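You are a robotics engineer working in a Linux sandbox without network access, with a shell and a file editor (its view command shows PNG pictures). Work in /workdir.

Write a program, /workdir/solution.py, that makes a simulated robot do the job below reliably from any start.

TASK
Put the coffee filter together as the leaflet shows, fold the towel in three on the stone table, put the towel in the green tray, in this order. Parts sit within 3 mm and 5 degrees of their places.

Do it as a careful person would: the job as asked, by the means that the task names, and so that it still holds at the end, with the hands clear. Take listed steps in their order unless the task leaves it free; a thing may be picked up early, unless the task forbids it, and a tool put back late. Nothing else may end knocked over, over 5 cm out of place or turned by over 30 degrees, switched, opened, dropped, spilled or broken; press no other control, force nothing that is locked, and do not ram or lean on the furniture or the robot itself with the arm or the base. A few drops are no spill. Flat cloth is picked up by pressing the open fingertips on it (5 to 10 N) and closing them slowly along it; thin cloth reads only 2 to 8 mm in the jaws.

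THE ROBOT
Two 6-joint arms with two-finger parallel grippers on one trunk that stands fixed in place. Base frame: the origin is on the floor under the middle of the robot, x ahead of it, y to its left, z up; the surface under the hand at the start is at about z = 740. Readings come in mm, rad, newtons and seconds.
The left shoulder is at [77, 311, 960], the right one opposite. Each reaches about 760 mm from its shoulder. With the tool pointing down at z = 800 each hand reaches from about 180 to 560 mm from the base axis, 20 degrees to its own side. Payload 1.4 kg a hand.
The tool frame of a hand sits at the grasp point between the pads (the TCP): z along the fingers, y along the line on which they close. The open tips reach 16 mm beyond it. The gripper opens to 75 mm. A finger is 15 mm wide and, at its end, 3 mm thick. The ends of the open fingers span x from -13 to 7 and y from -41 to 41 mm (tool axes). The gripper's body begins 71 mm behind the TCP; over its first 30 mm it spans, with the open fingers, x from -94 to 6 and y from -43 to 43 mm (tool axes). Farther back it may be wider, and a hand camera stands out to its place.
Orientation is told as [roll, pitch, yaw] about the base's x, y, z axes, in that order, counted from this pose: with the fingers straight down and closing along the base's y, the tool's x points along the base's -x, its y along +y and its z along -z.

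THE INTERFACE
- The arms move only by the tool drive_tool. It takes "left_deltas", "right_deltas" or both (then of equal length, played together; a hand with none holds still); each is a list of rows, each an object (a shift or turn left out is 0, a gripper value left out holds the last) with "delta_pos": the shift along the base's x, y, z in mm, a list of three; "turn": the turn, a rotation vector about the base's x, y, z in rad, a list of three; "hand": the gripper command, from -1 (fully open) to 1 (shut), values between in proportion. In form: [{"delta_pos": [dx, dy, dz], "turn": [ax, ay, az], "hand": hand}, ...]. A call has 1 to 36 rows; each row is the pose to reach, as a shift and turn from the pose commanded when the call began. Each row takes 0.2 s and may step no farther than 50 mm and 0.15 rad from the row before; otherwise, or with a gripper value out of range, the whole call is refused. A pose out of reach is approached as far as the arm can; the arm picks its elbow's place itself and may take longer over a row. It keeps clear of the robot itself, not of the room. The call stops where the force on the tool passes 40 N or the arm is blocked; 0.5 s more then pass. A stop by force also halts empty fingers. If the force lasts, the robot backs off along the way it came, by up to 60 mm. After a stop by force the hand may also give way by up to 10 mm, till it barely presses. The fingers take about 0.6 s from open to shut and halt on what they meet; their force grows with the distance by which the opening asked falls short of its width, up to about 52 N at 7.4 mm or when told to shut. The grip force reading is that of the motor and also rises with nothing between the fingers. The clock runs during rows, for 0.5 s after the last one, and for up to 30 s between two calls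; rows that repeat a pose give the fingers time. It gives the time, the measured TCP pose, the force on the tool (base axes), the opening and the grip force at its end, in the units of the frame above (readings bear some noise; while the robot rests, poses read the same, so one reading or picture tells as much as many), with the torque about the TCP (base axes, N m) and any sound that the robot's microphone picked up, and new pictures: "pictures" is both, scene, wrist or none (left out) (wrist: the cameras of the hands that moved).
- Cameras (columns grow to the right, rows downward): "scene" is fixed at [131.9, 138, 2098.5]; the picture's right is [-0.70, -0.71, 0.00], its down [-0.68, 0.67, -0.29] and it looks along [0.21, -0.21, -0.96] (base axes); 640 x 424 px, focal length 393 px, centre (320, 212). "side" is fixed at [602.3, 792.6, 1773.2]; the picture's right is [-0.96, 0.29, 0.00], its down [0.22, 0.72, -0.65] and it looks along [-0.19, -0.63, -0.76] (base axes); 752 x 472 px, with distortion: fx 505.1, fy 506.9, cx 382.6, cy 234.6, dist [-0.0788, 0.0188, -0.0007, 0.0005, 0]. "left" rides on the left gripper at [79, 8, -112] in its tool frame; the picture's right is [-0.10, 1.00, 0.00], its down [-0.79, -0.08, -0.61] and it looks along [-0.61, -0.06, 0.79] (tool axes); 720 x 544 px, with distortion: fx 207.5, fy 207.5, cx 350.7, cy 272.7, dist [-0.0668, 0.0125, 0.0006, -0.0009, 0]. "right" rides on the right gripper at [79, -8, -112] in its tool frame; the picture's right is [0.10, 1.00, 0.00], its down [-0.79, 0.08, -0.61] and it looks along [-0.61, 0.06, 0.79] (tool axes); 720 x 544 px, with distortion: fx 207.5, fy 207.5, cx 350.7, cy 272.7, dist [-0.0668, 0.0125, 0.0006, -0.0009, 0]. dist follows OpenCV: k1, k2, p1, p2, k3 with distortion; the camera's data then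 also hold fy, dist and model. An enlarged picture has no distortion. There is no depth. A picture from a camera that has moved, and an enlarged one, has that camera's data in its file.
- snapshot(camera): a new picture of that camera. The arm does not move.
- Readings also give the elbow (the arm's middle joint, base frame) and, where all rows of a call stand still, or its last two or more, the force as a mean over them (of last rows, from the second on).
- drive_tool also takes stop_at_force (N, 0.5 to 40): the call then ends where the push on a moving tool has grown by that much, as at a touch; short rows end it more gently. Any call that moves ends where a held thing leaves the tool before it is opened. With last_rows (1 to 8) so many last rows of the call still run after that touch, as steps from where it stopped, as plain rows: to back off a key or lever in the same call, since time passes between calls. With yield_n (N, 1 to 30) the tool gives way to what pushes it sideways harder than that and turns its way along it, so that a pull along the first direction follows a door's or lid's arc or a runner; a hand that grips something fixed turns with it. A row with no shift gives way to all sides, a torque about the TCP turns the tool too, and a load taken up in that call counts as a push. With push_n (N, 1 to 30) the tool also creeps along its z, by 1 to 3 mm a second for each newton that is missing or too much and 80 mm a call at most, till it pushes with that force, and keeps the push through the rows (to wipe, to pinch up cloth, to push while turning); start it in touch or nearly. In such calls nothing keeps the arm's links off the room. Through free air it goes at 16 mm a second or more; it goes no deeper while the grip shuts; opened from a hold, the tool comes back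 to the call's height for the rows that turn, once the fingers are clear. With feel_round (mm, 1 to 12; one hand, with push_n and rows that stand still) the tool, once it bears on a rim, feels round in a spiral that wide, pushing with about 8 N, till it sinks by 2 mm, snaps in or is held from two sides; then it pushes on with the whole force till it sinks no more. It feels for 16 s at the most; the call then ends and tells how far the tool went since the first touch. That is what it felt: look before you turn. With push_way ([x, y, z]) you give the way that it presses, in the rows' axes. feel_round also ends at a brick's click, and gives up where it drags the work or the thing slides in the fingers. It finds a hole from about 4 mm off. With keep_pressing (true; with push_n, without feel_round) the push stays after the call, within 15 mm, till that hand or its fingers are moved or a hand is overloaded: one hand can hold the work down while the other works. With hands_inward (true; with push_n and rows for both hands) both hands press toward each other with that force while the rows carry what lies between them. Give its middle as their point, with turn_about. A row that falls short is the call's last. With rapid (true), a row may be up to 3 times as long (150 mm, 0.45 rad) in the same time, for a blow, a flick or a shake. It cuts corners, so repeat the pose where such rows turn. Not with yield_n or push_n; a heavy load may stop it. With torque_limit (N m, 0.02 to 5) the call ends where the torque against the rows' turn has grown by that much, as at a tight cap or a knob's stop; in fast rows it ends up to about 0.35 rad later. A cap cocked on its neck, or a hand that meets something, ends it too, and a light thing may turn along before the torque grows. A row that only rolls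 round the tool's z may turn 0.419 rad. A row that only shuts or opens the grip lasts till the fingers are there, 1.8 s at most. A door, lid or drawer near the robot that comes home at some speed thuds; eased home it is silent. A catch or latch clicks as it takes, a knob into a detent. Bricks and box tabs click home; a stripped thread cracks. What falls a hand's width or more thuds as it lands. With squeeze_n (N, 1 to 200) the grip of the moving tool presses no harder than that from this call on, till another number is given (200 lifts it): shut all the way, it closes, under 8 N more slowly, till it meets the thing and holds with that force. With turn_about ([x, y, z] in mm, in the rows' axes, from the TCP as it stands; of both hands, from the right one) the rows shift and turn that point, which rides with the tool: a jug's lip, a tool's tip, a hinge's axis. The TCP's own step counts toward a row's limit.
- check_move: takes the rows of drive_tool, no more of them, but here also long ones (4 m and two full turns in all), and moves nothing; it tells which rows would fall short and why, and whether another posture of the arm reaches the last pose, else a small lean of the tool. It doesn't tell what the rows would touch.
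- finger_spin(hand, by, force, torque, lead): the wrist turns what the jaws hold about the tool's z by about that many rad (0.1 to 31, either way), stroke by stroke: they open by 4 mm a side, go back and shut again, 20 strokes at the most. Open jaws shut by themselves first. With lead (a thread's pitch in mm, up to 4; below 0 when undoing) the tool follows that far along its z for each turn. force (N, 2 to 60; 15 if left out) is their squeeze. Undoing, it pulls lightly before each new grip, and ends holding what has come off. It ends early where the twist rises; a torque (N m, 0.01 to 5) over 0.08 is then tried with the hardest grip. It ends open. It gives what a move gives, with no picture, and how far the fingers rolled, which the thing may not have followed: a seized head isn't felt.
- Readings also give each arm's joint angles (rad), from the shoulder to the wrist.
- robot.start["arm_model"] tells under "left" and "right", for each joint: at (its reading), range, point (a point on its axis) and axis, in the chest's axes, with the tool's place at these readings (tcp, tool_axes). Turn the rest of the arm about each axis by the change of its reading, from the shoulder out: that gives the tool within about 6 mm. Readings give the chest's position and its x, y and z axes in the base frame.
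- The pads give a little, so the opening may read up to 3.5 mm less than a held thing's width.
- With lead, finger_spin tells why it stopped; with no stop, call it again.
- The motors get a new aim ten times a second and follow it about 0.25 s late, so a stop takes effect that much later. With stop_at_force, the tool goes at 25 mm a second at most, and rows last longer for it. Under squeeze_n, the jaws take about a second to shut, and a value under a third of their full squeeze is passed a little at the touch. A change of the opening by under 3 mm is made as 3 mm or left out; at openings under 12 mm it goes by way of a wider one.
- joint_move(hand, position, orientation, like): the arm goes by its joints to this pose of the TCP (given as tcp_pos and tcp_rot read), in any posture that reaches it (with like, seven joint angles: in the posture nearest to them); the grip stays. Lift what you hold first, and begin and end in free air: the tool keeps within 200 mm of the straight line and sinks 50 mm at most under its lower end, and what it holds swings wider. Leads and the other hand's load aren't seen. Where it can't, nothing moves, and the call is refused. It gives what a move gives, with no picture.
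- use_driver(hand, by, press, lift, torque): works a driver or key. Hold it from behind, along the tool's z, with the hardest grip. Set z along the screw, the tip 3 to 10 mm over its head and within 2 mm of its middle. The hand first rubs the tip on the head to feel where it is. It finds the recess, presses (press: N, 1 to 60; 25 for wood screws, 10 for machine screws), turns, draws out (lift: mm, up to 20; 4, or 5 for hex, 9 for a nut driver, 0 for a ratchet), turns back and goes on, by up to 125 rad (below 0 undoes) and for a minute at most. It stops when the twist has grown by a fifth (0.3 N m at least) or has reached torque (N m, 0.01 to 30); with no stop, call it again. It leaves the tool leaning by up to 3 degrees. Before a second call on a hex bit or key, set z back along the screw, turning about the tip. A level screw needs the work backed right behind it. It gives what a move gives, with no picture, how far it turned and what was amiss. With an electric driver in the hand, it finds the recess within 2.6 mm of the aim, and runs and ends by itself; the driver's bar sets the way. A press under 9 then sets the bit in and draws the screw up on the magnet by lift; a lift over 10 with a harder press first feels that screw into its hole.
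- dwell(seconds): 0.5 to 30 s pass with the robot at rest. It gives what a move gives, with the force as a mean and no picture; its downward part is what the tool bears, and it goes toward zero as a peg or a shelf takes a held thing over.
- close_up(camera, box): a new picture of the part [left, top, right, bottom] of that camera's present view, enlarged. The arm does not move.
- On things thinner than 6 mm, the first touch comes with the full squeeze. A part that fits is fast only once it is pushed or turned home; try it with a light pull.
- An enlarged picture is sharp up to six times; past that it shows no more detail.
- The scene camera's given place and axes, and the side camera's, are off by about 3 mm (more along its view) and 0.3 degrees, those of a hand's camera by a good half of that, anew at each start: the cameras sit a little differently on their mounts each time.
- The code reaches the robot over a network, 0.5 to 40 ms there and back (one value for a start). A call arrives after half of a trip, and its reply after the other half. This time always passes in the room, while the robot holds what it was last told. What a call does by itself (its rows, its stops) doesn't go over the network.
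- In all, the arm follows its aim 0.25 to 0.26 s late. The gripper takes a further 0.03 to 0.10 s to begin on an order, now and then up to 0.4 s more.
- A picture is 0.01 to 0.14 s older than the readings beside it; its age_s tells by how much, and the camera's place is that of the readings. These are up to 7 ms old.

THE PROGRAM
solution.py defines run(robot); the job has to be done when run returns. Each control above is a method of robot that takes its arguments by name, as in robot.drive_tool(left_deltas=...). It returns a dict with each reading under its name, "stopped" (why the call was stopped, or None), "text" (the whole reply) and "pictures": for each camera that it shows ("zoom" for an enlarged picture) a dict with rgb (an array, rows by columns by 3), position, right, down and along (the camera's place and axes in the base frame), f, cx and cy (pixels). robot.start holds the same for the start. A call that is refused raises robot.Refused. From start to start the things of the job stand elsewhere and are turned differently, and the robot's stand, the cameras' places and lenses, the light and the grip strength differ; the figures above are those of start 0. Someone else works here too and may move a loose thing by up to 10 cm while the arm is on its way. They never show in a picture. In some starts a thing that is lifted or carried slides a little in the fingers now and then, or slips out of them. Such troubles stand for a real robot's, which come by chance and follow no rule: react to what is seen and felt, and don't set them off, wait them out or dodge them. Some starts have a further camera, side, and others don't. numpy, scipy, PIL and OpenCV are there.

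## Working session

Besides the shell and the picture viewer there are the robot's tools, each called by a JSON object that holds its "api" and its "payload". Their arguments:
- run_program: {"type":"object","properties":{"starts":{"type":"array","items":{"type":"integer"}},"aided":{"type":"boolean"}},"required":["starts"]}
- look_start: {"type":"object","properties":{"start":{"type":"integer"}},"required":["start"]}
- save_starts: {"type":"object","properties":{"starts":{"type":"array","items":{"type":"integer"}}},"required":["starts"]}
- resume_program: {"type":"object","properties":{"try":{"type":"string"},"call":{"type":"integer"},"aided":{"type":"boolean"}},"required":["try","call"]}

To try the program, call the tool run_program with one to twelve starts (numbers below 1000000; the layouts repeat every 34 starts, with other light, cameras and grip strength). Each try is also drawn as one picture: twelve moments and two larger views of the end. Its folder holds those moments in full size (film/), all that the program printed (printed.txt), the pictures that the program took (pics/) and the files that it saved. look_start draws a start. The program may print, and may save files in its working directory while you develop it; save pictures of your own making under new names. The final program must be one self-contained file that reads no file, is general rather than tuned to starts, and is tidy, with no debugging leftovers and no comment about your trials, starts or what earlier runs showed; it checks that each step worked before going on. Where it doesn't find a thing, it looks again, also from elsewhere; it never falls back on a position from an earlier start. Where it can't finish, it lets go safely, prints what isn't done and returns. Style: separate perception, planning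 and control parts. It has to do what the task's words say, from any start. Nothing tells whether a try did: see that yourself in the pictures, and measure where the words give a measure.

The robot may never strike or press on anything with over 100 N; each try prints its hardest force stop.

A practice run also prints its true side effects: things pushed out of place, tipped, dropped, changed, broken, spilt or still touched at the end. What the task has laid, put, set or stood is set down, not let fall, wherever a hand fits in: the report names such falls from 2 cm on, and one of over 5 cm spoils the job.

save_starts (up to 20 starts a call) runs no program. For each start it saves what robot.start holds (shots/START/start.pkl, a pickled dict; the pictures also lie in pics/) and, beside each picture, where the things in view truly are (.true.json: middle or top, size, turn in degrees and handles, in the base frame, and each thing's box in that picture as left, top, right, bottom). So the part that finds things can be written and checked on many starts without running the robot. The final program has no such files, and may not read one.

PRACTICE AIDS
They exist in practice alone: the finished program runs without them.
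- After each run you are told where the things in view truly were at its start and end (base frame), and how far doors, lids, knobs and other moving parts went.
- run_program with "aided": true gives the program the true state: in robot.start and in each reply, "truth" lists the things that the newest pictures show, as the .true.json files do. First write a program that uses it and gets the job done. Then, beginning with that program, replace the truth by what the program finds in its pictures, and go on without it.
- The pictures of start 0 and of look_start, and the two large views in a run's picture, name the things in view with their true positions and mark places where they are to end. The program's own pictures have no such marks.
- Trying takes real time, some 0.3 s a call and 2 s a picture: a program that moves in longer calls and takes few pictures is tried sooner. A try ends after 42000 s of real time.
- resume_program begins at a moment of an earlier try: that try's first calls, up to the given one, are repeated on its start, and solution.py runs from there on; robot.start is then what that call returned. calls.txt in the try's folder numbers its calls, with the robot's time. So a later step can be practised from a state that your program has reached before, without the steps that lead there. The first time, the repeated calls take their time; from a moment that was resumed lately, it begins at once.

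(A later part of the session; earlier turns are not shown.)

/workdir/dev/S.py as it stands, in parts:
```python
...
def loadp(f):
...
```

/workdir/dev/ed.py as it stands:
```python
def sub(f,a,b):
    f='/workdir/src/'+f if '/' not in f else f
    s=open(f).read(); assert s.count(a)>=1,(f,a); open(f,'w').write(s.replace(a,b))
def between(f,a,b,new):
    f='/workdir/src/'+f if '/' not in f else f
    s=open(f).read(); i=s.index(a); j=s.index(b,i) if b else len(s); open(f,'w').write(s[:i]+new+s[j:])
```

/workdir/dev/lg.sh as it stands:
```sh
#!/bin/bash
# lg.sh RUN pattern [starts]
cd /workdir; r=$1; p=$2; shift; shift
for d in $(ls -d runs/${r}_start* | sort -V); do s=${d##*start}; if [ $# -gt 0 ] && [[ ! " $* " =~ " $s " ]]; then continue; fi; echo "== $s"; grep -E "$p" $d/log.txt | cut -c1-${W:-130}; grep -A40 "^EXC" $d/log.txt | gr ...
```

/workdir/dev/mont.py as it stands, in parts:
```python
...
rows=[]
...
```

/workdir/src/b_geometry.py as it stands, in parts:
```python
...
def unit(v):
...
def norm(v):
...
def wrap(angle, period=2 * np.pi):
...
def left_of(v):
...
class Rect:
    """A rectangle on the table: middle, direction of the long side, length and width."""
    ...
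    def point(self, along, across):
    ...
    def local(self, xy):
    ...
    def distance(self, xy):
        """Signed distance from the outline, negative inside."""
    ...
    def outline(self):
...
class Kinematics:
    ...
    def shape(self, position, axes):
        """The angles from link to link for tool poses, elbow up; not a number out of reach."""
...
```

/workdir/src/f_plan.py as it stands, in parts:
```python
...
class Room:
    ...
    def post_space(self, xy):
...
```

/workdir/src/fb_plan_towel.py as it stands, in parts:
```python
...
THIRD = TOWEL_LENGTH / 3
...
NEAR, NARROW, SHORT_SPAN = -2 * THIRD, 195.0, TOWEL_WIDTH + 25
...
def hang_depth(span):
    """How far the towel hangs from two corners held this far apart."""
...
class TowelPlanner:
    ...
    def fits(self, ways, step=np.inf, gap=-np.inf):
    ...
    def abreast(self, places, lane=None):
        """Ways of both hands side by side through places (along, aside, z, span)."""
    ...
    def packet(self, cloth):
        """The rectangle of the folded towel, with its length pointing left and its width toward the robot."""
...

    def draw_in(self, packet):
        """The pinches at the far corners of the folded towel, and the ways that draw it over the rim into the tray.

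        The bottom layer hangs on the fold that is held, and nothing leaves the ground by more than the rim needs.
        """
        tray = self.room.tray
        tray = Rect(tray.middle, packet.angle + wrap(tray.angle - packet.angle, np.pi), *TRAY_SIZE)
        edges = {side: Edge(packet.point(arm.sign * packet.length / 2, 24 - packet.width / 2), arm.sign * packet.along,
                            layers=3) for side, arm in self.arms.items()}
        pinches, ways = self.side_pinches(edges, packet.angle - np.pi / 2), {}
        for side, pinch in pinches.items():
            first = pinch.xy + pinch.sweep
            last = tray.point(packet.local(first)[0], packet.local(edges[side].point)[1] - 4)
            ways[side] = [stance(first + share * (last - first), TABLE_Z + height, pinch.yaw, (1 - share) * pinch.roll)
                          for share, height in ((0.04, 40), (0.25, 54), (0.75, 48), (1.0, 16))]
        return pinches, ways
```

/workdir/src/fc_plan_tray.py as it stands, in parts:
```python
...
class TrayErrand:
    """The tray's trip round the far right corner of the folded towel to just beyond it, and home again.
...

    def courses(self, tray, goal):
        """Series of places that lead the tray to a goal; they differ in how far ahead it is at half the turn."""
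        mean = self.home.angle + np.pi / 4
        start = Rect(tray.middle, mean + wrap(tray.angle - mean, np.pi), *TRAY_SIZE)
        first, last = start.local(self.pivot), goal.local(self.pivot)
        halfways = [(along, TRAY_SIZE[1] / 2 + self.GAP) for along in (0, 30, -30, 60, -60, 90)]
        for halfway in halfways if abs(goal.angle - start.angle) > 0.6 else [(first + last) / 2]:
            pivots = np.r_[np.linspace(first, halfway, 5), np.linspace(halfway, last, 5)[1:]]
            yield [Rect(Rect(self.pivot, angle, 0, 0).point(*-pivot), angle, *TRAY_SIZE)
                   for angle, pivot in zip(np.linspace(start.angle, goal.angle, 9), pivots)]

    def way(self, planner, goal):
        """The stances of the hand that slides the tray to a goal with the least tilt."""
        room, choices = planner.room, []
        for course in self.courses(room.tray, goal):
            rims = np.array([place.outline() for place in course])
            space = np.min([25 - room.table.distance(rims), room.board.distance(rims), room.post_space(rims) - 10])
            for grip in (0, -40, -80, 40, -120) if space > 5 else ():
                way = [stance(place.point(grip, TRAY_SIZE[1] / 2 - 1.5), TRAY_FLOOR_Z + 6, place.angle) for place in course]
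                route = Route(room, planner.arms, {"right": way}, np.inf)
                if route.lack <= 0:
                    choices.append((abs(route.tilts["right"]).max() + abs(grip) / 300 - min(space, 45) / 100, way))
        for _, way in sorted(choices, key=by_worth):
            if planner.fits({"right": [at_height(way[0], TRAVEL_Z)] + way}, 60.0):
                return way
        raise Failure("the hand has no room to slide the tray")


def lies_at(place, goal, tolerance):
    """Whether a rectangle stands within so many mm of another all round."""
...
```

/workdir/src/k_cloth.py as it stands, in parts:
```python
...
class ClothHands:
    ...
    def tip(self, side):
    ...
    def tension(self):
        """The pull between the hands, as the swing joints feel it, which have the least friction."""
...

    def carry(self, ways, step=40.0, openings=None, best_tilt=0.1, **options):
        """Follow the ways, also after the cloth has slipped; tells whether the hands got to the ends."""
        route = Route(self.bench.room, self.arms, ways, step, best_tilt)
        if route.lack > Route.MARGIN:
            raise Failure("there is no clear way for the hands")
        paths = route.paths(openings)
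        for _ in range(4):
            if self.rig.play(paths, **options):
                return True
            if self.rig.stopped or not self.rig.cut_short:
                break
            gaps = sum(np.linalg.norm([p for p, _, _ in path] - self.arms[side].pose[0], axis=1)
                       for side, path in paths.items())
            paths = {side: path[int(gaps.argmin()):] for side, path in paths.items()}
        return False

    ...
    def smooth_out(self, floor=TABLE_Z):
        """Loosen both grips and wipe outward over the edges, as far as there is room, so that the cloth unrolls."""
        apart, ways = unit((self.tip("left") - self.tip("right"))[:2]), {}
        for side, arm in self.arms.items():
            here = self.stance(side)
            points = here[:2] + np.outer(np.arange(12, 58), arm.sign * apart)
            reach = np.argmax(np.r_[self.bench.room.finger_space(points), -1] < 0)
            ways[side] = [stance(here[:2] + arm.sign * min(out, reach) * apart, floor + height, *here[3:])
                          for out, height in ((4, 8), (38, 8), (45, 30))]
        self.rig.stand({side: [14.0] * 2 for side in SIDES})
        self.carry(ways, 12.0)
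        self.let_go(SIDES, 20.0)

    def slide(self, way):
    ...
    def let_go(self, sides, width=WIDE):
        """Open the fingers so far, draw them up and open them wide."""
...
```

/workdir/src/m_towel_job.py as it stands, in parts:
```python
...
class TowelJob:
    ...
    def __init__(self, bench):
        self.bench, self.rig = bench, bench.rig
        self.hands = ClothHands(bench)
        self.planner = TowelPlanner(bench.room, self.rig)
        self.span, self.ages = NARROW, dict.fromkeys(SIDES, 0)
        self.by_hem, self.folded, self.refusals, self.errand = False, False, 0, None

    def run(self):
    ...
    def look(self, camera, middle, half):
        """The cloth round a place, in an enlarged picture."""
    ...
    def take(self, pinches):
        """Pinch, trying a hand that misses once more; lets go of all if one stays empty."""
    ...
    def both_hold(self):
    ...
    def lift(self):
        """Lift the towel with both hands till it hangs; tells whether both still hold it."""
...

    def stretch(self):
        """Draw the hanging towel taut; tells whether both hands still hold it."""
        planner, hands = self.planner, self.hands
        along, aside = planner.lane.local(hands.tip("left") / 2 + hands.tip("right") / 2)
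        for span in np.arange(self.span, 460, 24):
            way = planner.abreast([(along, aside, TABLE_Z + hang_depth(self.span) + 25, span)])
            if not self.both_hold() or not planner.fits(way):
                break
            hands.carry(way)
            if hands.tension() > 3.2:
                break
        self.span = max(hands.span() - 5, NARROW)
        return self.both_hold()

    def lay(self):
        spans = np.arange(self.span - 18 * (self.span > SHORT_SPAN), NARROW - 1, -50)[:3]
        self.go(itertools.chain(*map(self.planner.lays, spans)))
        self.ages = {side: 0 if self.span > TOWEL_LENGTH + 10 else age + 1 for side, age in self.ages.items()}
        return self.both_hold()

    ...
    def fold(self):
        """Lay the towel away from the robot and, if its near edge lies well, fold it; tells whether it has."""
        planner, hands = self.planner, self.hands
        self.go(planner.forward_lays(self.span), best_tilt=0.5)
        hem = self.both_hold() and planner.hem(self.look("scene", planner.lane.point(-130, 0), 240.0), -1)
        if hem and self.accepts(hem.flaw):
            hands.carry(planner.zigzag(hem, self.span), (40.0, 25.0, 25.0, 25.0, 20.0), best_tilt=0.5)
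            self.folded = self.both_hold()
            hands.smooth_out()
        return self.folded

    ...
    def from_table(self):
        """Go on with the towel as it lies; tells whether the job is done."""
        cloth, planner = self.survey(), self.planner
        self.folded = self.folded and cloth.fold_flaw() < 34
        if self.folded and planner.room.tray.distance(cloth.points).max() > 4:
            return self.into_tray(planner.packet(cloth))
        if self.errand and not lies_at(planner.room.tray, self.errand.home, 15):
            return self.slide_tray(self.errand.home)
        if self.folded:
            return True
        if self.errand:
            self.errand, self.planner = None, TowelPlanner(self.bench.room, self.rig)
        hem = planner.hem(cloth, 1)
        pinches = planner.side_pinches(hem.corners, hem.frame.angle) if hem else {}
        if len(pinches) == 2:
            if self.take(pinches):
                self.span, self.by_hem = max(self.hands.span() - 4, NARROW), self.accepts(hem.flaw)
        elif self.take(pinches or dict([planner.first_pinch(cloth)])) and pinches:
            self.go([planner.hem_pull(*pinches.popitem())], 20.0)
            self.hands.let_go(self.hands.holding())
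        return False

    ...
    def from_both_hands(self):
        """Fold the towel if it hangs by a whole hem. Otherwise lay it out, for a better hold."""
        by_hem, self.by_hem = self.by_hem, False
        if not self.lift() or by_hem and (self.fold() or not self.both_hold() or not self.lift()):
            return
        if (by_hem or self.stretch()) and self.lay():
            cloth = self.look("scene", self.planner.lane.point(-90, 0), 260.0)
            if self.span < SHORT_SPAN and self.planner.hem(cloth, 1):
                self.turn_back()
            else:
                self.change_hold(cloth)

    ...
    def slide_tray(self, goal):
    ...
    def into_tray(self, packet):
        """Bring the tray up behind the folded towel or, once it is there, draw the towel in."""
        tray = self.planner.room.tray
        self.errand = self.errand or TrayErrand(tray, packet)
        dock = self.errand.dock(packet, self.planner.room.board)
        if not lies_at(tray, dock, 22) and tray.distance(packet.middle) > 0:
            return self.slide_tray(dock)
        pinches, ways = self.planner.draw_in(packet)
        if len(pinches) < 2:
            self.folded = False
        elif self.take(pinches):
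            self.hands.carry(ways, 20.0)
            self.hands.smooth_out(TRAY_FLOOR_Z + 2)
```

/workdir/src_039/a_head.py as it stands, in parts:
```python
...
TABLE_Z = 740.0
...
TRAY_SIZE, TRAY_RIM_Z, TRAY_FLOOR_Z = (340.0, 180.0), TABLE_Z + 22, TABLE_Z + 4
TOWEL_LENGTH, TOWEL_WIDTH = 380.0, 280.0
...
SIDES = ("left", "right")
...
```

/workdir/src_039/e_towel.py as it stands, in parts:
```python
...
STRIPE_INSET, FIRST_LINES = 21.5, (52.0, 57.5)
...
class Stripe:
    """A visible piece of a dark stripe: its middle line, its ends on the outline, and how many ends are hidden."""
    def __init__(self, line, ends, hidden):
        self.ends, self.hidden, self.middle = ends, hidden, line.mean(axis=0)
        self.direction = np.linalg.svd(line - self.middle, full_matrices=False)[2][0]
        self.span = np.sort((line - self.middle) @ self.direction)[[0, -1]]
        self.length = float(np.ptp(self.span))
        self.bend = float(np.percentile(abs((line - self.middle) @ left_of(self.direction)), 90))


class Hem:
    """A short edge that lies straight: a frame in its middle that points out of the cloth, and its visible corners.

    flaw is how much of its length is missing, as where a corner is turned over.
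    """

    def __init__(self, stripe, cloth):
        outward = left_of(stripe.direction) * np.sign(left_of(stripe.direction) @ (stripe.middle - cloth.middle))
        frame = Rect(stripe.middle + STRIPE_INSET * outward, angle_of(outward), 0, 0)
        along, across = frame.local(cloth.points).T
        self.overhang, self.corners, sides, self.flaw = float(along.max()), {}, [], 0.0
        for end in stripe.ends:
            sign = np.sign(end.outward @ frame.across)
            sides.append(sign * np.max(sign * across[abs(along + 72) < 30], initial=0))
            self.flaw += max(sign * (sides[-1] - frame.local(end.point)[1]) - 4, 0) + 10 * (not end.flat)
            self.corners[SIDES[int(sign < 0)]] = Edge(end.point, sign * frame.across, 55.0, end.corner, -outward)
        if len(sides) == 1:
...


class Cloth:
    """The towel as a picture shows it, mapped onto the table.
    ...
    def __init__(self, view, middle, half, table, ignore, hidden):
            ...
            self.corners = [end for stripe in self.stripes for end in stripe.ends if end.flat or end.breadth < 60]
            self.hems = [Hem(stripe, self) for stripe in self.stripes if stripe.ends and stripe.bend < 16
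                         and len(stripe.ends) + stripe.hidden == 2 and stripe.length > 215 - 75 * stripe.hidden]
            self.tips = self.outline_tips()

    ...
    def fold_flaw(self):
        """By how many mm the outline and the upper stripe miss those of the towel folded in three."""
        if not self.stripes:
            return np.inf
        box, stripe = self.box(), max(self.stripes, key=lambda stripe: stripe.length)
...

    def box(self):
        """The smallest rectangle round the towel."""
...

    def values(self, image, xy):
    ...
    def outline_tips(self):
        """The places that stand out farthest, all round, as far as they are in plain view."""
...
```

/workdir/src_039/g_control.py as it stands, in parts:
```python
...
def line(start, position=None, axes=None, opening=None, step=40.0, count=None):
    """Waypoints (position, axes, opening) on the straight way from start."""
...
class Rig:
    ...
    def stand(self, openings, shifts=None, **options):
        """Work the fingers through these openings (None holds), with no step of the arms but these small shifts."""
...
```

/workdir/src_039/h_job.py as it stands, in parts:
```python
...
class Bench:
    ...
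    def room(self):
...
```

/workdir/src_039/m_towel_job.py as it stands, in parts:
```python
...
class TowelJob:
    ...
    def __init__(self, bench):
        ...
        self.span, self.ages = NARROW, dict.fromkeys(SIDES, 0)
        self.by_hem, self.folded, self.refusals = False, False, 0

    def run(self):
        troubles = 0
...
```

```bash
cd /workdir; cat > /tmp/p.py <<'EOF'
from ed import *
# --- join stripe pieces
sub('e_towel.py','''        self.ends, self.hidden, self.middle = ends, hidden, line.mean(axis=0)
''','''        self.line, self.ends, self.hidden, self.middle = line, ends, hidden, line.mean(axis=0)
''')
sub('e_towel.py','''        self.bend = float(np.percentile(abs((line - self.middle) @ left_of(self.direction)), 90))

''','''        self.bend = float(np.percentile(abs((line - self.middle) @ left_of(self.direction)), 90))

    def is_whole(self):
        """Whether it runs straight across the towel, as far as it can be seen."""
        return (self.ends and len(self.ends) + self.hidden == 2 and self.bend < 16
                and 215 - 75 * self.hidden < self.length < TOWEL_WIDTH + 20)


def joined(stripes):
    """The stripes that two pieces make up, as where an arm hides the middle."""
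    for a, b in itertools.combinations([stripe for stripe in stripes if len(stripe.ends) == 1], 2):
        apart = unit(a.middle - b.middle)
        if a.ends[0].outward @ apart > 0.95 and b.ends[0].outward @ apart < -0.95:
            yield Stripe(np.r_[a.line, b.line], a.ends + b.ends, 0)

''')
between('e_towel.py','''            self.hems = [Hem(stripe, self) for stripe in self.stripes if stripe.ends''','''            self.tips = self.outline_tips()''','''            self.stripes = list(joined(self.stripes)) + self.stripes
            self.hems = [Hem(stripe, self) for stripe in self.stripes if stripe.is_whole()]
''')
# --- stretch the hem
between('m_towel_job.py','''    def stretch(self):''','''    def lay(self):''','''    def stretch(self, step, most):
        """Draw the hanging towel taut; tells whether both hands still hold it."""
        planner, hands = self.planner, self.hands
        along, aside = planner.lane.local(hands.tip("left") / 2 + hands.tip("right") / 2)
        for span in np.arange(self.span, most, step):
            way = planner.abreast([(along, aside, TABLE_Z + hang_depth(self.span) + 25, span)])
            if not self.both_hold() or not planner.fits(way):
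                break
            hands.carry(way)
            if hands.tension() > 3.2:
                break
        self.span = max(hands.span() - 5, NARROW)
        return self.both_hold()

''')
between('m_towel_job.py','''        if not self.lift() or by_hem and''','''            cloth = self.look("scene", self.planner.lane.point(-90, 0), 260.0)''','''        if not self.lift() or not (self.stretch(14.0, TOWEL_WIDTH) if by_hem else self.stretch(24.0, 460.0)):
            return
        if by_hem and (self.fold() or not self.both_hold() or not self.lift()):
            return
        if self.lay():
''')
# --- into the tray
sub('m_towel_job.py','''        self.by_hem, self.folded, self.refusals, self.errand = False, False, 0, None
''','''        self.by_hem, self.folded, self.refusals = False, False, 0
        self.errand, self.tray_steps, self.inset = None, 0, 0.0
''')
sub('m_towel_job.py','''            self.folded = self.both_hold()
''','''            self.folded, self.tray_steps, self.inset = self.both_hold(), 0, 24.0
''')
sub('m_towel_job.py','''        self.folded = self.folded and cloth.fold_flaw() < 34
        if self.folded and planner.room.tray.distance(cloth.points).max() > 4:
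''','''        in_tray = planner.room.tray.distance(cloth.points).max() < 4
        self.folded = self.folded and cloth.fold_flaw() < 34 and (in_tray or self.tray_steps < 7)
        if self.folded and not in_tray:
''')
between('m_towel_job.py','''        tray = self.planner.room.tray
        self.errand = self.errand or''',None,'''        tray, hands = self.planner.room.tray, self.hands
        self.errand, self.tray_steps = self.errand or TrayErrand(tray, packet), self.tray_steps + 1
        dock = self.errand.dock(packet, self.planner.room.board)
        if not lies_at(tray, dock, 22) and tray.distance(packet.middle) > 0:
            return self.slide_tray(dock)
        pinches, ways = self.planner.draw_in(packet, self.inset)
        if len(pinches) < 2:
            self.folded = False
        elif self.take(pinches):
            if hands.hold_layers() or self.inset > 50:
                hands.carry(ways, 20.0)
            else:
                self.inset += 15
            hands.smooth_out(TRAY_FLOOR_Z + 2)
''')
sub('k_cloth.py','''    def carry(self, ways, step=40.0''','''    def hold_layers(self):
        """Whether both hands hold more than one layer."""
        return min(arm.opening for arm in self.arms.values()) > 2.45

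    def carry(self, ways, step=40.0''')
sub('k_cloth.py','''        self.rig.stand({side: [14.0] * 2 for side in SIDES})
        self.carry(ways, 12.0)
        self.let_go(SIDES, 20.0)
''','''        self.rig.stand({side: [max(arm.opening + 8, 14.0)] * 2 for side, arm in self.arms.items()})
        self.carry(ways, 12.0)
        self.let_go(SIDES, 22.0)
''')
sub('fb_plan_towel.py','''    def draw_in(self, packet):''','''    def draw_in(self, packet, inset):''')
sub('fb_plan_towel.py','''24 - packet.width / 2)''','''inset - packet.width / 2)''')
sub('fb_plan_towel.py','''packet.local(edges[side].point)[1] - 4)''','''packet.local(edges[side].point)[1] - 13)''')
between('fc_plan_tray.py','''    def courses(self''','''    def way(self''','''    def courses(self, tray, goal):
        """Series of places that lead the tray to a goal; they differ in how far back it is kept while it turns.

        A place is told by the tray's angle and by where the towel's corner lies in the tray's frame.
        """
        mean, beside = self.home.angle + np.pi / 4, TRAY_SIZE[1] / 2 + self.GAP
        start = Rect(tray.middle, mean + wrap(tray.angle - mean, np.pi), *TRAY_SIZE)
        first, last = ((place.angle, *place.local(self.pivot)) for place in (start, goal))
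        across, sense = max(first, last), 1 if last > first else -1
        turns = [[(mean, along, beside)] for along in (0, 30, -30, 60, -60, 90)]
        turns += [[(mean, half, beside), (across[0], full, across[2])][::sense] for half, full in ((30, 0), (90, 90))]
        for stops in turns if abs(goal.angle - start.angle) > 0.6 else [[]]:
            legs = [np.linspace(a, b, 5)[1:] for a, b in zip([first] + stops, stops + [last])]
            yield [Rect(Rect(self.pivot, angle, 0, 0).point(-along, -aside), angle, *TRAY_SIZE)
                   for angle, along, aside in np.concatenate([[first]] + legs)]

''')
EOF
cd dev; PYTHONPATH=.:$PYTHONPATH python3 /tmp/p.py; cat > t47.py <<'EOF'
from S import *
J=loadp('/workdir/runs/041_start87/trouble_471.pkl'); J.rig.is_clear=lambda p:True
def cl(f):
    v,t,slabs,to,origin,count,col,lane,tag=loadp(f)
    return Cloth(v,origin+count*.75,count*.75,col,lambda xy:np.zeros(xy.shape[:-1],bool),lambda xy:np.zeros(xy.shape[:-1],bool))
c=cl('/workdir/runs/041_start87/look_471.pkl')
P=J.planner; pk=P.packet(c); room=P.room; E=J.errand; d=E.dock(pk,room.board)
for course in E.courses(room.tray,d):
    rims=np.array([p.outline() for p in course]); print([int(x.min()) for x in (25-room.table.distance(rims),room.board.distance(rims),room.post_space(rims)-10)])
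try: print(np.array(E.way(P,d)))
except Failure as e: print(e)
for f in ('89/look_392','89/look_430','89/look_550','88/look_550','78/look_367','78/look_579','92/look_673','94/look_325'):
    c=cl('/workdir/runs/041_start%s.pkl'%f); print(f,[(int(s.length),len(s.ends),s.hidden,int(s.bend)) for s in c.stripes],[(int(h.frame.width),len(h.corners),int(h.flaw),int(h.overhang)) for h in c.hems],int(c.fold_flaw()))
EOF
PYTHONPATH=.:$PYTHONPATH python3 t47.py
```

```text
[-35, 38, 78]
[-24, 38, 78]
[-46, 38, 78]
[-17, 38, 78]
[-60, 38, 78]
[-12, 38, 78]
[-5, 38, 78]
[20, 38, 78]
[[ 361.18 -309.23  750.      0.1     0.  ]
 [ 386.77 -297.38  750.      0.29    0.  ]
 [ 404.46 -282.15  750.      0.49    0.  ]
 [ 414.13 -266.13  750.      0.69    0.  ]
 [ 416.32 -251.77  750.      0.88    0.  ]
 [ 434.8  -256.91  750.      1.08    0.  ]
 [ 453.95 -258.21  750.      1.29    0.  ]
 [ 472.96 -255.63  750.      1.49    0.  ]
 [ 491.06 -249.27  750.      1.69    0.  ]
 [ 483.86 -190.75  750.      1.69    0.  ]
 [ 476.65 -132.24  750.      1.69    0.  ]
 [ 469.44  -73.72  750.      1.69    0.  ]
 [ 462.23  -15.21  750.      1.69    0.  ]]
89/look_392 [(135, 2, 0, 0), (127, 2, 0, 1)] [] 95
89/look_430 [(130, 2, 0, 0), (140, 2, 0, 1)] [] 69
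89/look_550 [(135, 2, 0, 0), (124, 2, 0, 1)] [] 89
88/look_550 [(193, 1, 0, 1), (91, 2, 0, 1)] [] 77
78/look_367 [(68, 1, 0, 1), (67, 2, 0, 0)] [] 121
78/look_579 [(262, 2, 0, 5)] [(299, 2, 15, 38)] 36
92/look_673 [(73, 2, 0, 0), (59, 2, 0, 0)] [] 66
94/look_325 [(270, 2, 0, 5)] [(294, 2, 16, 42)] 37
```

```bash
cd /workdir; cat > /tmp/p.py <<'EOF'
from ed import *
between('e_towel.py','''    for a, b in itertools.combinations([stripe''','''class Hem:''','''    for a, b in itertools.combinations(stripes, 2):
        apart = unit(a.middle - b.middle)
        ends = [end for stripe, way in ((a, apart), (b, -apart)) for end in stripe.ends if end.outward @ way > 0.95]
        if len(ends) == 2:
            yield Stripe(np.r_[a.line, b.line], ends, 0)


''')
sub('e_towel.py','''        self.span = np.sort((line - self.middle) @ self.direction)[[0, -1]]
        self.length = float(np.ptp(self.span))
''','''        along = np.sort((line - self.middle) @ self.direction)
        self.span, self.length, self.gap = along[[0, -1]], float(np.ptp(along)), float(np.diff(along).max())
''')
between('e_towel.py','''        if not self.stripes:
            return np.inf''','''    def box(self):''','''        box, flaws = self.box(), [np.inf]
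        for stripe in self.stripes:
            ends = abs(box.local(stripe.middle + np.outer(stripe.span, stripe.direction)))
            misses = np.linalg.norm(ends - [box.length / 2 - 6, box.width / 2 - STRIPE_INSET], axis=1)
            flaws.append(max(misses.max() - 6, (stripe.gap - 20) / 3, (box.length - stripe.length) / 2 - 12))
        return max(abs(box.length - TOWEL_WIDTH) - 6, abs(box.width - THIRD) - 2,
                   box.width - self.area / box.length - 10, min(flaws))

''')
EOF
cd dev; PYTHONPATH=.:$PYTHONPATH python3 /tmp/p.py;  PYTHONPATH=.:$PYTHONPATH python3 t47.py | tail -8; cd ..;  W=170 dev/lg.sh 041 'TRACK.*lid|STEP (in_place|leave)|NOTE.*END' 77 92 93 | tail -50
```

```text
89/look_392 [(135, 2, 0, 0), (127, 2, 0, 1)] [] 110
89/look_430 [(130, 2, 0, 0), (140, 2, 0, 1)] [] 95
89/look_550 [(135, 2, 0, 0), (124, 2, 0, 1)] [] 107
88/look_550 [(281, 2, 0, 3), (193, 1, 0, 1), (91, 2, 0, 1)] [(281, 2, 0, 0)] 13
78/look_367 [(68, 1, 0, 1), (67, 2, 0, 0)] [] 98
78/look_579 [(262, 2, 0, 5)] [(299, 2, 15, 38)] 36
92/look_673 [(73, 2, 0, 0), (59, 2, 0, 0)] [] 94
94/look_325 [(270, 2, 0, 5)] [(294, 2, 16, 42)] 37
STEP leave ['plunger'] True built 3 ['lid']
TRACK #215 lid seen 0.84 moved [-0.2 -4.5  1.1] tilt 15.5/16 err [ 0.7 -4.   1.8]
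TRACK #229 lid seen 0.77 moved [3.3 0.1 0.4] tilt 15.8/17 err [ 0.8 -2.3  1.3]
TRACK #233 lid seen 0.80 moved [0.5 1.3 0.9] tilt 1.3/1 err [ 2.6  1.  -0.7]
TRACK #251 lid seen 0.73 moved [ 0.5  0.1 -0.3] tilt 2.0/2 err [ 2.1 -0.2 -1. ]
TRACK #256 lid seen 1.00 moved [ 1.9 -1.4  2. ] tilt 0.5/0 err [ 2.9 -0.4  0.7]
STEP in_place ['lid'] True built 3 []
STEP leave ['lid'] True built 4 []
NOTE #257 END 0 {'cha': ([-1, 0, 56], 0), 'plu': ([-1, 1, 54], 0), 'lid': ([0, 0, 96], 0)} cup [482. 276. 777.] 0
TRACK #495 lid seen 1.00 moved [-0.6  0.7 -0.6] tilt 0.6/0 err [1.7 0.7 0.1]
STEP in_place ['lid'] True built 4 []
== 92
TRACK #53 lid seen 0.99 moved [-1.3  2.2  3.1] tilt 0.4/0 err [-0.9  4.2  1.1]
TRACK #59 lid seen 0.36 moved [ 3.1 -0.2 -0. ] tilt 13.0/0 err [-43.4 -74.7  -2.2]
STEP in_place ['chamber'] True built 1 ['plunger', 'lid']
STEP leave ['chamber'] True built 2 ['plunger', 'lid']
STEP in_place ['plunger'] True built 2 ['lid']
STEP leave ['plunger'] True built 3 ['lid']
TRACK #230 lid seen 0.91 moved [-0.8  0.  -0.2] tilt 0.2/0 err [-1.7  4.2  0.8]
TRACK #243 lid seen 0.37 moved [-5.  -2.1  0.7] tilt 4.5/2 err [-2.9  3.8  3.4]
TRACK #249 lid seen 0.42 moved [-0.8  0.9  0.2] tilt 2.1/7 err [-1.3  2.1  2.1]
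TRACK #285 lid seen 0.42 moved [-0.1  0.2  0.1] tilt 6.6/13 err [-1.7  4.5 -0.1]
TRACK #292 lid seen 0.41 moved [-1.2  0.2  0. ] tilt 2.4/8 err [-2.   3.5  3.7]
TRACK #314 lid seen 0.39 moved [-0.2 -0.6  1.5] tilt 11.4/16 err [-1.5  4.4 -0.8]
TRACK #321 lid seen 0.40 moved [-0.3 -0.2 -0.1] tilt 2.5/9 err [-3.2  1.7  3.6]
TRACK #353 lid seen 0.40 moved [-0.6 -0.2  1.9] tilt 8.3/15 err [-5.2  4.7 -3. ]
TRACK #358 lid seen 0.86 moved [ 1.6  0.9 -0.8] tilt 0.8/34 err [ 3.4  4.9 -6.9]
STEP in_place ['lid'] True built 3 []
STEP leave ['lid'] True built 4 []
NOTE #359 END 0 {'cha': ([0, 0, 56], 0), 'plu': ([-1, 0, 54], 0), 'lid': ([-4, 0, 100], 34)} cup [483. 344. 777.] 0
run>run>run>run>from_table>dev_sv>    if self.rig.robot.t>DEV.get('limit',1e9): raise SystemError('time')>SystemError: time>
== 93
TRACK #53 lid seen 1.00 moved [-2.9  0.1  5.2] tilt 0.9/0 err [-7.6  2.5  3.2]
TRACK #56 lid seen 0.66 moved [ 21.2  -4.4 -45.4] tilt 2.9/0 err [-77.4  14.4 -47.4]
TRACK #118 lid seen 1.00 moved [-2.7 -0.1  5.4] tilt 0.6/0 err [-7.5  2.2  3.4]
TRACK #121 lid seen 0.40 moved [ 5.2 -0.5 -4.3] tilt 24.0/0 err [-93.9  20.2  -6.7]
STEP in_place ['chamber'] True built 1 ['plunger', 'lid']
STEP leave ['chamber'] True built 2 ['plunger', 'lid']
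STEP in_place ['plunger'] True built 2 ['lid']
STEP leave ['plunger'] True built 3 ['lid']
TRACK #216 lid seen 1.00 moved [ 0.6  0.5 -1.8] tilt 0.3/0 err [-6.9  2.7  1.6]
TRACK #227 lid seen 0.84 moved [-0.3  1.7  0.3] tilt 2.3/2 err [-5.8  3.9  1.9]
TRACK #238 lid seen 0.80 moved [-6.1 -3.4 18.2] tilt 36.8/142 err [-10.5   8.2  14.2]
TRACK #241 lid seen 0.57 moved [-3.3 -4.3 15.6] tilt 34.0/142 err [-7.9  7.  11.7]
TRACK #244 lid seen 1.00 moved [-4.1 -1.1 19.6] tilt 17.8/142 err [-9.3  7.4 16.3]
TRACK #247 lid seen 1.00 moved [-2.6  3.2  1.6] tilt 0.1/142 err [ 59.   23.5 110.6]
STEP in_place ['lid'] True built 3 []
NOTE #248 END 0 {'cha': ([-1, 0, 56], 0), 'plu': ([-2, -1, 54], 0)} cup [486. 272. 777.] 0
TRACK #392 lid seen 1.00 moved [-0.4 -1.8  0.7] tilt 0.4/142 err [ 59.3  21.3 111.2]
STEP in_place ['lid'] True built 4 []
```

```bash
cd /workdir/dev; sed -i 's/lambda xy:np.zeros(xy.shape\[:-1\],bool))$/lambda xy:abs(lane.local(xy)[...,1])<70)/' t47.py; PYTHONPATH=.:$PYTHONPATH python3 t47.py | tail -8 | head -3; python3 mont.py 4 400 ../runs/041_start77/p_{229,251,256}.jpg ../runs/041_start92/p_{243,249,353,358}.jpg ../runs/041_start93/p_{227,238,244,247}.jpg ../runs/041_start90/$(ls ../runs/041_start90 | grep '^p_' | tail -1)
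```

```text
89/look_392 [(135, 1, 1, 0), (127, 1, 1, 1)] [] 110
89/look_430 [(130, 1, 1, 0), (140, 1, 1, 1)] [(280, 1, 10, -1)] 95
89/look_550 [(135, 1, 1, 0), (124, 1, 1, 1)] [] 107
```

View /workdir/dev/m.png

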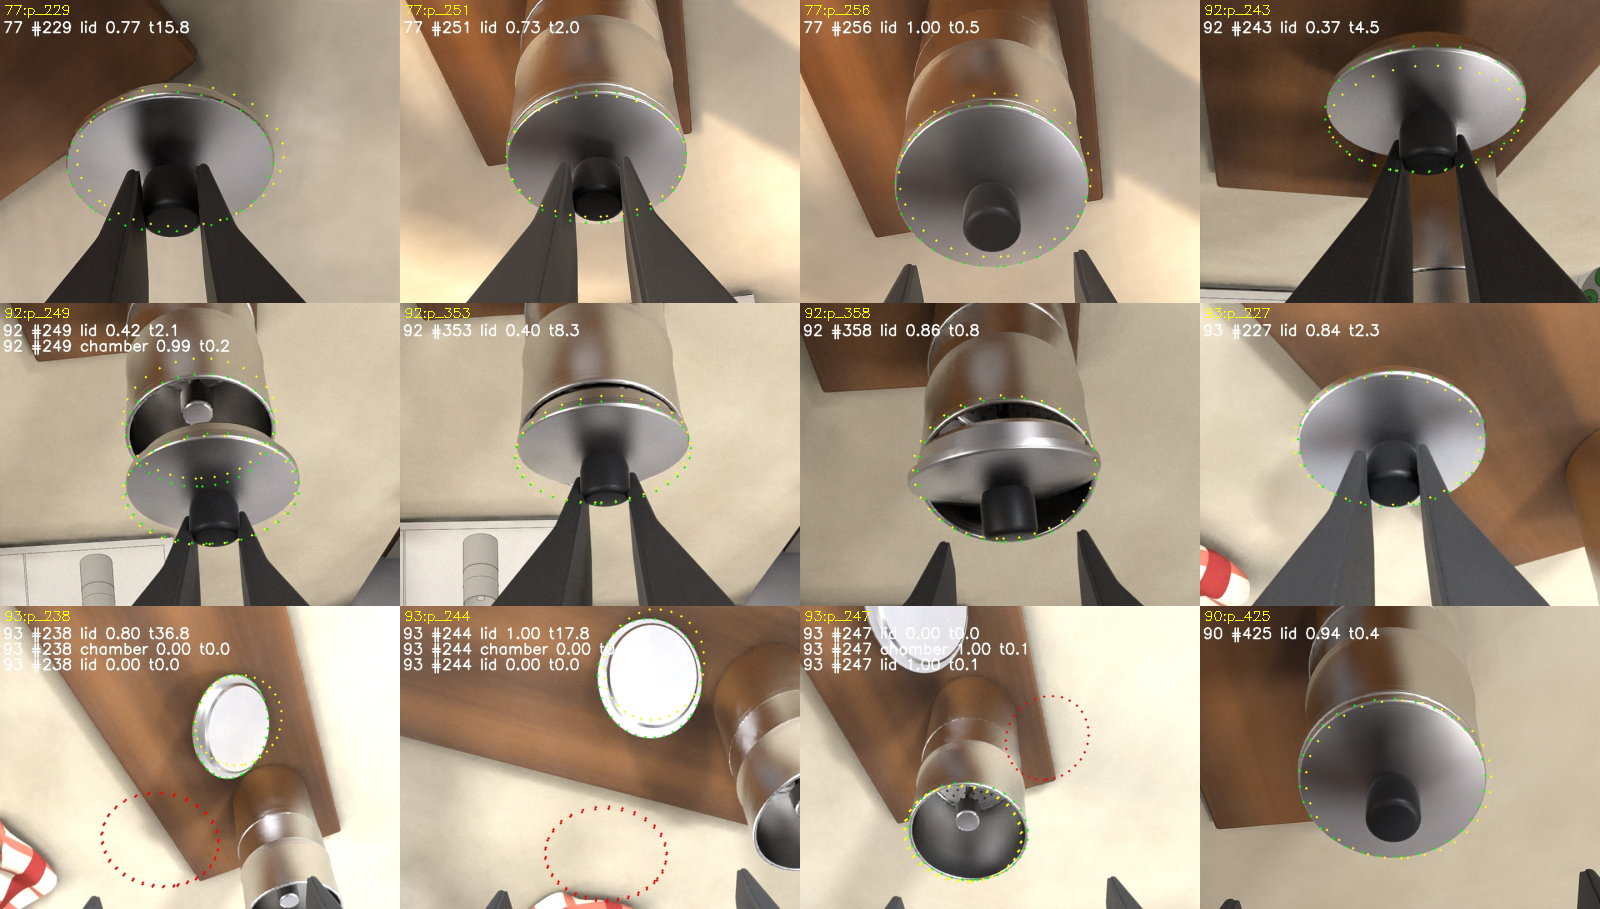

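```bash
cd /workdir; ls runs/041_start77/pics | tail -5; grep -c . runs/041_start77/calls.txt; sed -n '255,257p' runs/041_start77/calls.txt | cut -c1-150; cat src/b_geometry.py | sed -n '1,150p'
```

```text
530_zoom.png
533_zoom.json
533_zoom.png
537_zoom.json
537_zoom.png
496
255 248.1 s dwell
256 248.2 s close_up
257 248.2 s snapshot


# ======================================================================== geometry

def unit(v):
    v = np.asarray(v, float)
    return v / max(np.linalg.norm(v), 1e-12)


def norm(v):
    return float(np.linalg.norm(v))


def by_worth(entry):
    return entry[0]


def rotation(vector):
    return cv2.Rodrigues(np.asarray(vector, float))[0]


def rotvec(matrix):
    return Rotation.from_matrix(matrix).as_rotvec()


def turn_onto(a, b):
    """The least rotation that takes the direction a to the direction b."""
    return rotation(unit(np.cross(a, b)) * np.arctan2(norm(np.cross(a, b)), a @ b))


def attitude(roll=0.0, pitch=0.0, yaw=0.0):
    """Tool axes (columns) for angles counted from the fingers-down pose."""
    angles = np.stack(np.broadcast_arrays(roll, pitch, yaw), -1).astype(float)
    turns = Rotation.from_euler("xyz", angles.reshape(-1, 3)).as_matrix()
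    return turns.reshape(angles.shape[:-1] + (3, 3)) * [-1.0, 1.0, -1.0]


def angles_of(axes):
    """The roll, pitch and yaw of tool axes."""
    return Rotation.from_matrix(axes * [-1.0, 1.0, -1.0]).as_euler("xyz")


def heading(angle):
    return np.stack([np.cos(angle), np.sin(angle)], -1)


def angle_of(v):
    return np.arctan2(np.asarray(v)[..., 1], np.asarray(v)[..., 0])


def wrap(angle, period=2 * np.pi):
    return (angle + period / 2) % period - period / 2


def left_of(v):
    return np.asarray(v)[..., 1::-1] * [-1, 1]


def at(xy, z):
    xy = np.asarray(xy, float)
    return np.stack(np.broadcast_arrays(xy[..., 0], xy[..., 1], z), -1)


def fit(errors, x, mean, spread, scale, rounds=5):
    """Robust least squares: errors far beyond scale count little; x keeps near mean within spread."""
    x, spread = np.array(x, float), np.asarray(spread, float)
    for _ in range(rounds):
        e = errors(x)
        jacobian = np.array([(errors(x + step) - e) / 1e-4 for step in 1e-4 * np.diag(spread)])
        weighted = jacobian / (scale ** 2 + e * e)
        x -= spread * np.linalg.solve(weighted @ jacobian.T + np.eye(len(x)), weighted @ e + (x - mean) / spread)
    return x


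class Rect:
    """A rectangle on the table: middle, direction of the long side, length and width."""

    def __init__(self, middle, angle, length, width):
        self.middle, self.angle = np.array(middle, float), float(angle)
        self.length, self.width = float(length), float(width)
        self.along, self.across = heading(angle), left_of(heading(angle))

    def point(self, along, across):
        return self.middle + np.multiply.outer(along, self.along) + np.multiply.outer(across, self.across)

    def local(self, xy):
        return (np.asarray(xy)[..., :2] - self.middle) @ np.c_[self.along, self.across]

    def distance(self, xy):
        """Signed distance from the outline, negative inside."""
        d = np.abs(self.local(xy)) - [self.length / 2, self.width / 2]
        return np.linalg.norm(np.maximum(d, 0), axis=-1) + np.minimum(d.max(axis=-1), 0)

    def corners(self):
        return np.array([self.point(a * self.length / 2, b * self.width / 2)
                         for a, b in ((-1, -1), (1, -1), (1, 1), (-1, 1))])

    def outline(self):
        return np.concatenate(np.linspace(self.corners(), np.roll(self.corners(), 1, 0), 8))


class View:
    """A picture with its camera. Pixel (0, 0) is the middle of the first pixel."""

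    def __init__(self, picture):
        self.rgb = np.asarray(picture["rgb"])
        self.position = np.array(picture["position"], float)
        self.axes = Rotation.from_matrix(
            np.array([picture["right"], picture["down"], picture["along"]], float)).as_matrix()
        self.focal = np.array([picture["f"], picture.get("fy", picture["f"])], float)
        self.centre = np.array([picture["cx"], picture["cy"]], float) - 0.5
        self.dist = None if picture.get("dist") is None else np.array(picture["dist"], float)
        self.size = np.array(self.rgb.shape[1::-1])

    def moved(self, turn, shift):
        """The same picture with the camera carried along by x -> turn x + shift."""
        other = copy.copy(self)
        other.position, other.axes = turn @ self.position + shift, self.axes @ turn.T
        return other

    def project(self, points):
        q = (np.asarray(points, float) - self.position) @ self.axes.T
        xy = q[..., :2] / np.maximum(q[..., 2:], 1e-3)
        if self.dist is not None:
            k1, k2, p1, p2, k3 = self.dist
            x, y = xy[..., 0], xy[..., 1]
            r2 = np.minimum(x * x + y * y, 9.0)
            k = 1 + r2 * (k1 + r2 * (k2 + r2 * k3))
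            xy = np.stack([x * k + 2 * p1 * x * y + p2 * (r2 + 2 * x * x),
                           y * k + p1 * (r2 + 2 * y * y) + 2 * p2 * x * y], -1)
        return xy * self.focal + self.centre

    def sees(self, points, margin=0):
        u = self.project(points)
        ahead = (np.asarray(points, float) - self.position) @ self.axes[2] > 1
        return ahead & np.all((u >= margin) & (u <= self.size - 1 - margin), axis=-1)

    def pixels(self, points):
        """Where the points show; outside the picture for those that do not."""
        return np.where(self.sees(points)[..., None], self.project(points), -9)

    def rays(self, pixels):
        xy = (np.asarray(pixels, float) - self.centre) / self.focal
        if self.dist is not None:
            xy = cv2.undistortPointsIter(xy.reshape(-1, 1, 2), np.eye(3), self.dist, None, None,
                                         (cv2.TERM_CRITERIA_COUNT, 20, 0)).reshape(xy.shape)
        d = np.concatenate([xy, np.ones_like(xy[..., :1])], -1) @ self.axes
        return d / np.linalg.norm(d, axis=-1, keepdims=True)

    def on_level(self, pixels, z):
```

```bash
cd /workdir; sed -n '150,290p' src/b_geometry.py; sed -n '1,60p' src/d_room.py
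```

```text
    def on_level(self, pixels, z):
        d = self.rays(pixels)
        return self.position + d * ((z - self.position[2]) / d[..., 2:])


def sample(image, pixels):
    """Bilinear values of an image at pixel positions given as an array of rows by columns by 2."""
    u = np.asarray(pixels, np.float32)
    return cv2.remap(image, u[..., 0], u[..., 1], cv2.INTER_LINEAR)


class Grid:
    """A map of a level patch of the room: rows run along x, columns along y."""

    def __init__(self, middle, half, step):
        self.step, self.count = step, int(2 * half / step) + 1
        self.origin = np.asarray(middle[:2], float) - half

    def world(self, cells):
        return self.origin + np.asarray(cells, float)[..., ::-1] * self.step

    def cells(self, xy):
        return ((np.asarray(xy, float)[..., :2] - self.origin) / self.step)[..., ::-1]

    def points(self):
        return self.world(np.stack(np.meshgrid(*[np.arange(self.count)] * 2), -1))

    def pixels(self, view, z):
        return view.pixels(at(self.points(), z))


class Kinematics:
    """One arm's six working joints (swing, three hinges, wrist yaw, roll), from the robot's model."""

    JOINTS = [0, 1, 3, 4, 5, 6]

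    def __init__(self, model, chest_position, chest_axes):
        origin, axes = np.array(chest_position, float), np.array(chest_axes, float)
        self.zero = np.array(model["at"], float)[self.JOINTS]
        self.limits = np.array(model["range"], float)[self.JOINTS]
        self.points = np.array(model["point"], float)[self.JOINTS] @ axes + origin
        self.axes = np.array([unit(a) for a in np.array(model["axis"], float)[self.JOINTS] @ axes])
        self.tcp = np.array(model["tcp"], float) @ axes + origin
        self.tool = Rotation.from_matrix((np.array(model["tool_axes"], float) @ axes).T).as_matrix()
        self.base = self.points[0, :2]
        wrist = self.points[5] + self.axes[5] * ((self.points[4] - self.points[5]) @ self.axes[5])
        self.wrist = (wrist - self.tcp) @ self.tool
        self.shoulder = np.array([norm(self.points[1, :2] - self.base), self.points[1, 2]])
        self.links = np.linalg.norm(np.diff(np.r_[self.points[1:4], [wrist]], axis=0), axis=1)
        self.shape_zero = self.shape(self.tcp, self.tool)
        self.straight_elbow = self.zero[2] - self.shape_zero[2]
        self.signs = np.sign([wrap(self.shape(*self.forward(self.zero + step)) - self.shape_zero)[i]
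                              for i, step in enumerate(0.05 * np.eye(6))])

    def chain(self, q):
        """Tool position and axes, and a point on and the direction of each joint's axis."""
        turn, shift, points, axes = np.eye(3), np.zeros(3), [], []
        for point, axis, angle in zip(self.points, self.axes, q - self.zero):
            points.append(turn @ point + shift)
            axes.append(turn @ axis)
            step = rotation(axis * angle)
            shift, turn = turn @ (point - step @ point) + shift, turn @ step
        return turn @ self.tcp + shift, turn @ self.tool, np.array(points), np.array(axes)

    def forward(self, q):
        return self.chain(q)[:2]

    def bearing(self, xy):
        return angle_of(np.asarray(xy)[..., :2] - self.base)

    def shape(self, position, axes):
        """The angles from link to link for tool poses, elbow up; not a number out of reach."""
        wrist = position + axes @ self.wrist
        swing = self.bearing(wrist)
        outward, fingers = at(heading(swing), 0), axes[..., 2]
        sideways = np.cross(UP, outward)
        hand = np.arctan2(np.sum(fingers * outward, -1), fingers[..., 2])
        upper, fore, last = self.links
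        out = np.linalg.norm(wrist[..., :2] - self.base, axis=-1) - last * np.sin(hand) - self.shoulder[0]
        up = wrist[..., 2] - last * np.cos(hand) - self.shoulder[1]
        cosine = (out ** 2 + up ** 2 - upper ** 2 - fore ** 2) / (2 * upper * fore)
        elbow = np.arccos(np.where(abs(cosine) < 1, cosine, np.nan))
        shoulder = np.arctan2(out, up) - np.arctan2(fore * np.sin(elbow), upper + fore * np.cos(elbow))
        pivot = np.cross(sideways, fingers)
        return np.stack([swing, shoulder, elbow, hand - shoulder - elbow,
                         np.arcsin(np.clip(np.sum(fingers * sideways, -1), -1, 1)),
                         np.arctan2(np.sum(axes[..., 1] * pivot, -1), np.sum(axes[..., 0] * pivot, -1))], -1)

    def forearm(self, position, axes):
        """For tool poses, points along the forearm and in the motor that stands out from the wrist."""
        swing, shoulder, elbow = np.moveaxis(self.shape(position, axes)[..., :3, None], -2, 0)
        along = self.links[1] * np.array([0.0, 0.25, 0.5, 0.75])
        out = self.shoulder[0] + self.links[0] * np.sin(shoulder) + along * np.sin(shoulder + elbow)
        up = self.shoulder[1] + self.links[0] * np.cos(shoulder) + along * np.cos(shoulder + elbow)
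        pivot = np.cross(axes[..., 2], at(left_of(heading(swing[..., 0])), 0))
        motor = position + axes @ self.wrist + 65 * pivot / np.linalg.norm(pivot, axis=-1, keepdims=True)
        return np.concatenate([at(self.base + out[..., None] * heading(swing), up), motor[..., None, :]], axis=-2)

    def inverse(self, position, axes):
        """Joint angles for tool poses, within the joints' ranges or not."""
        middle = self.limits.mean(axis=1)
        return middle + wrap(self.zero + self.signs * (self.shape(position, axes) - self.shape_zero) - middle)


class ArmErrors:
    """How an arm's true joint angles differ from those read: offsets, play and sag."""

    PLAY = np.radians([0.1, 0.1, 0.05, 0.12, 0.22, 0.2])
    COMPLIANCE = np.radians([0.0, 0.1, 0.05, 0.6, 0.6, 0.0]) / 100
    MEAN = np.r_[np.zeros(6), 1.0, 1.0]
    SPREAD = np.r_[np.radians([1.2, 1.2, 1.2, 3.5, 2.5, 4.0]), 0.7, 1.0]

    def __init__(self, kinematics, values=MEAN):
        self.kinematics, self.values = kinematics, np.array(values)

    def shift(self, q, lean):
        """True minus read angles; lean is the way (-1 to 1) that each motor last pulled."""
        position, axes, points, joint_axes = self.kinematics.chain(q)
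        arms = position + axes @ [-35, 0, -95] - points
        moment = arms[:, 0] * joint_axes[:, 1] - arms[:, 1] * joint_axes[:, 0] - [0, 350, 220, 0, 0, 0]
        return self.values[:6] - self.values[6] * self.PLAY * lean + self.values[7] * self.COMPLIANCE * moment

    def correct(self, view, q, lean):
        """A hand camera's view, moved from where it was read to where it truly is."""
        p0, r0 = self.kinematics.forward(q)
        p1, r1 = self.kinematics.forward(q + self.shift(q, lean))
        return view.moved(r1 @ r0.T, p1 - r1 @ r0.T @ p0)


def correct_scene(view, error):
    """The scene camera's view, shifted by error[:3] and turned by error[3:]."""
    turn = rotation(error[3:])
    return view.moved(turn, view.position + error[:3] - turn @ view.position)


# ======================================================================== perception: the room

def soft(x):
    """0 below -0.5, 1 above 0.5 and a ramp between."""
    return np.clip(x + 0.5, 0, 1)


def disc(radius):
    return cv2.getStructuringElement(cv2.MORPH_ELLIPSE, (2 * int(radius) + 1,) * 2)


def blobs(mask):
    """The connected parts of a mask, the largest first."""
    count, labels, stats, _ = cv2.connectedComponentsWithStats(mask.astype(np.uint8))
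    return [labels == i for i in sorted(range(1, count), key=lambda i: -stats[i, cv2.CC_STAT_AREA])[:12]]


def table_colour(view):
    """The colour of the bare table in a picture: that of the brighter half of the work area."""
    grid = Grid((430, -100), 260, 12)
    pixels = grid.pixels(view, TABLE_Z)
    colours = sample(cv2.GaussianBlur(view.rgb, (0, 0), 1.5), pixels)[pixels[..., 0] >= 0].astype(float) + 1
    if len(colours) < 20:
        colours = view.rgb[::8, ::8].reshape(-1, 3).astype(float) + 1
    return np.median(colours[colours[:, 1] >= np.median(colours[:, 1])], axis=0)


class Colours:
    """What each pixel looks like, judged against the table's colour."""

    def __init__(self, view, table=None, blur=0.8):
        table = table_colour(view) if table is None else table
        self.relative = cv2.GaussianBlur(view.rgb.astype(np.float32), (0, 0), blur) / table.astype(np.float32)
        log = np.log(self.relative + 0.03)
        self.red, self.blue, self.light = log[..., 0] - log[..., 1], log[..., 2] - log[..., 1], log[..., 1]
        self.table = (soft((0.10 - abs(self.red)) / 0.08) * soft((0.13 - abs(self.blue)) / 0.08)
                      * soft((self.light + 0.8) / 0.3))
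        self.tray = soft((-self.red - 0.25) / 0.4)
        self.board = soft((self.red - 0.12) / 0.16) * soft((-self.light - 0.15) / 0.3)


SLABS = {"tray": (TRAY_SIZE, TRAY_RIM_Z, 25.0), "board": (BOARD_SIZE, BOARD_Z, 8.0)}


def slab_outline(name, place, eye):
    """Points on the straight edges that bound the tray or the board as seen from eye.

    Gives them in the slab's own frame, with the edges' outward normals.
    """
    (length, width), top, corner = SLABS[name]
    eye = Rect(place[:2], place[2], length, width).local(eye)
    points, normals = [], []
    for normal, reach, span in (((1, 0), length, width), ((-1, 0), length, width),
                                ((0, 1), width, length), ((0, -1), width, length)):
        normal = np.array(normal, float)
        z = TABLE_Z + 0.5 if eye @ normal > reach / 2 else top - 0.5
        for s in np.arange(corner - span / 2, span / 2 - corner, 8.0):
            points.append(at(normal * reach / 2 + left_of(normal) * s, z))
```

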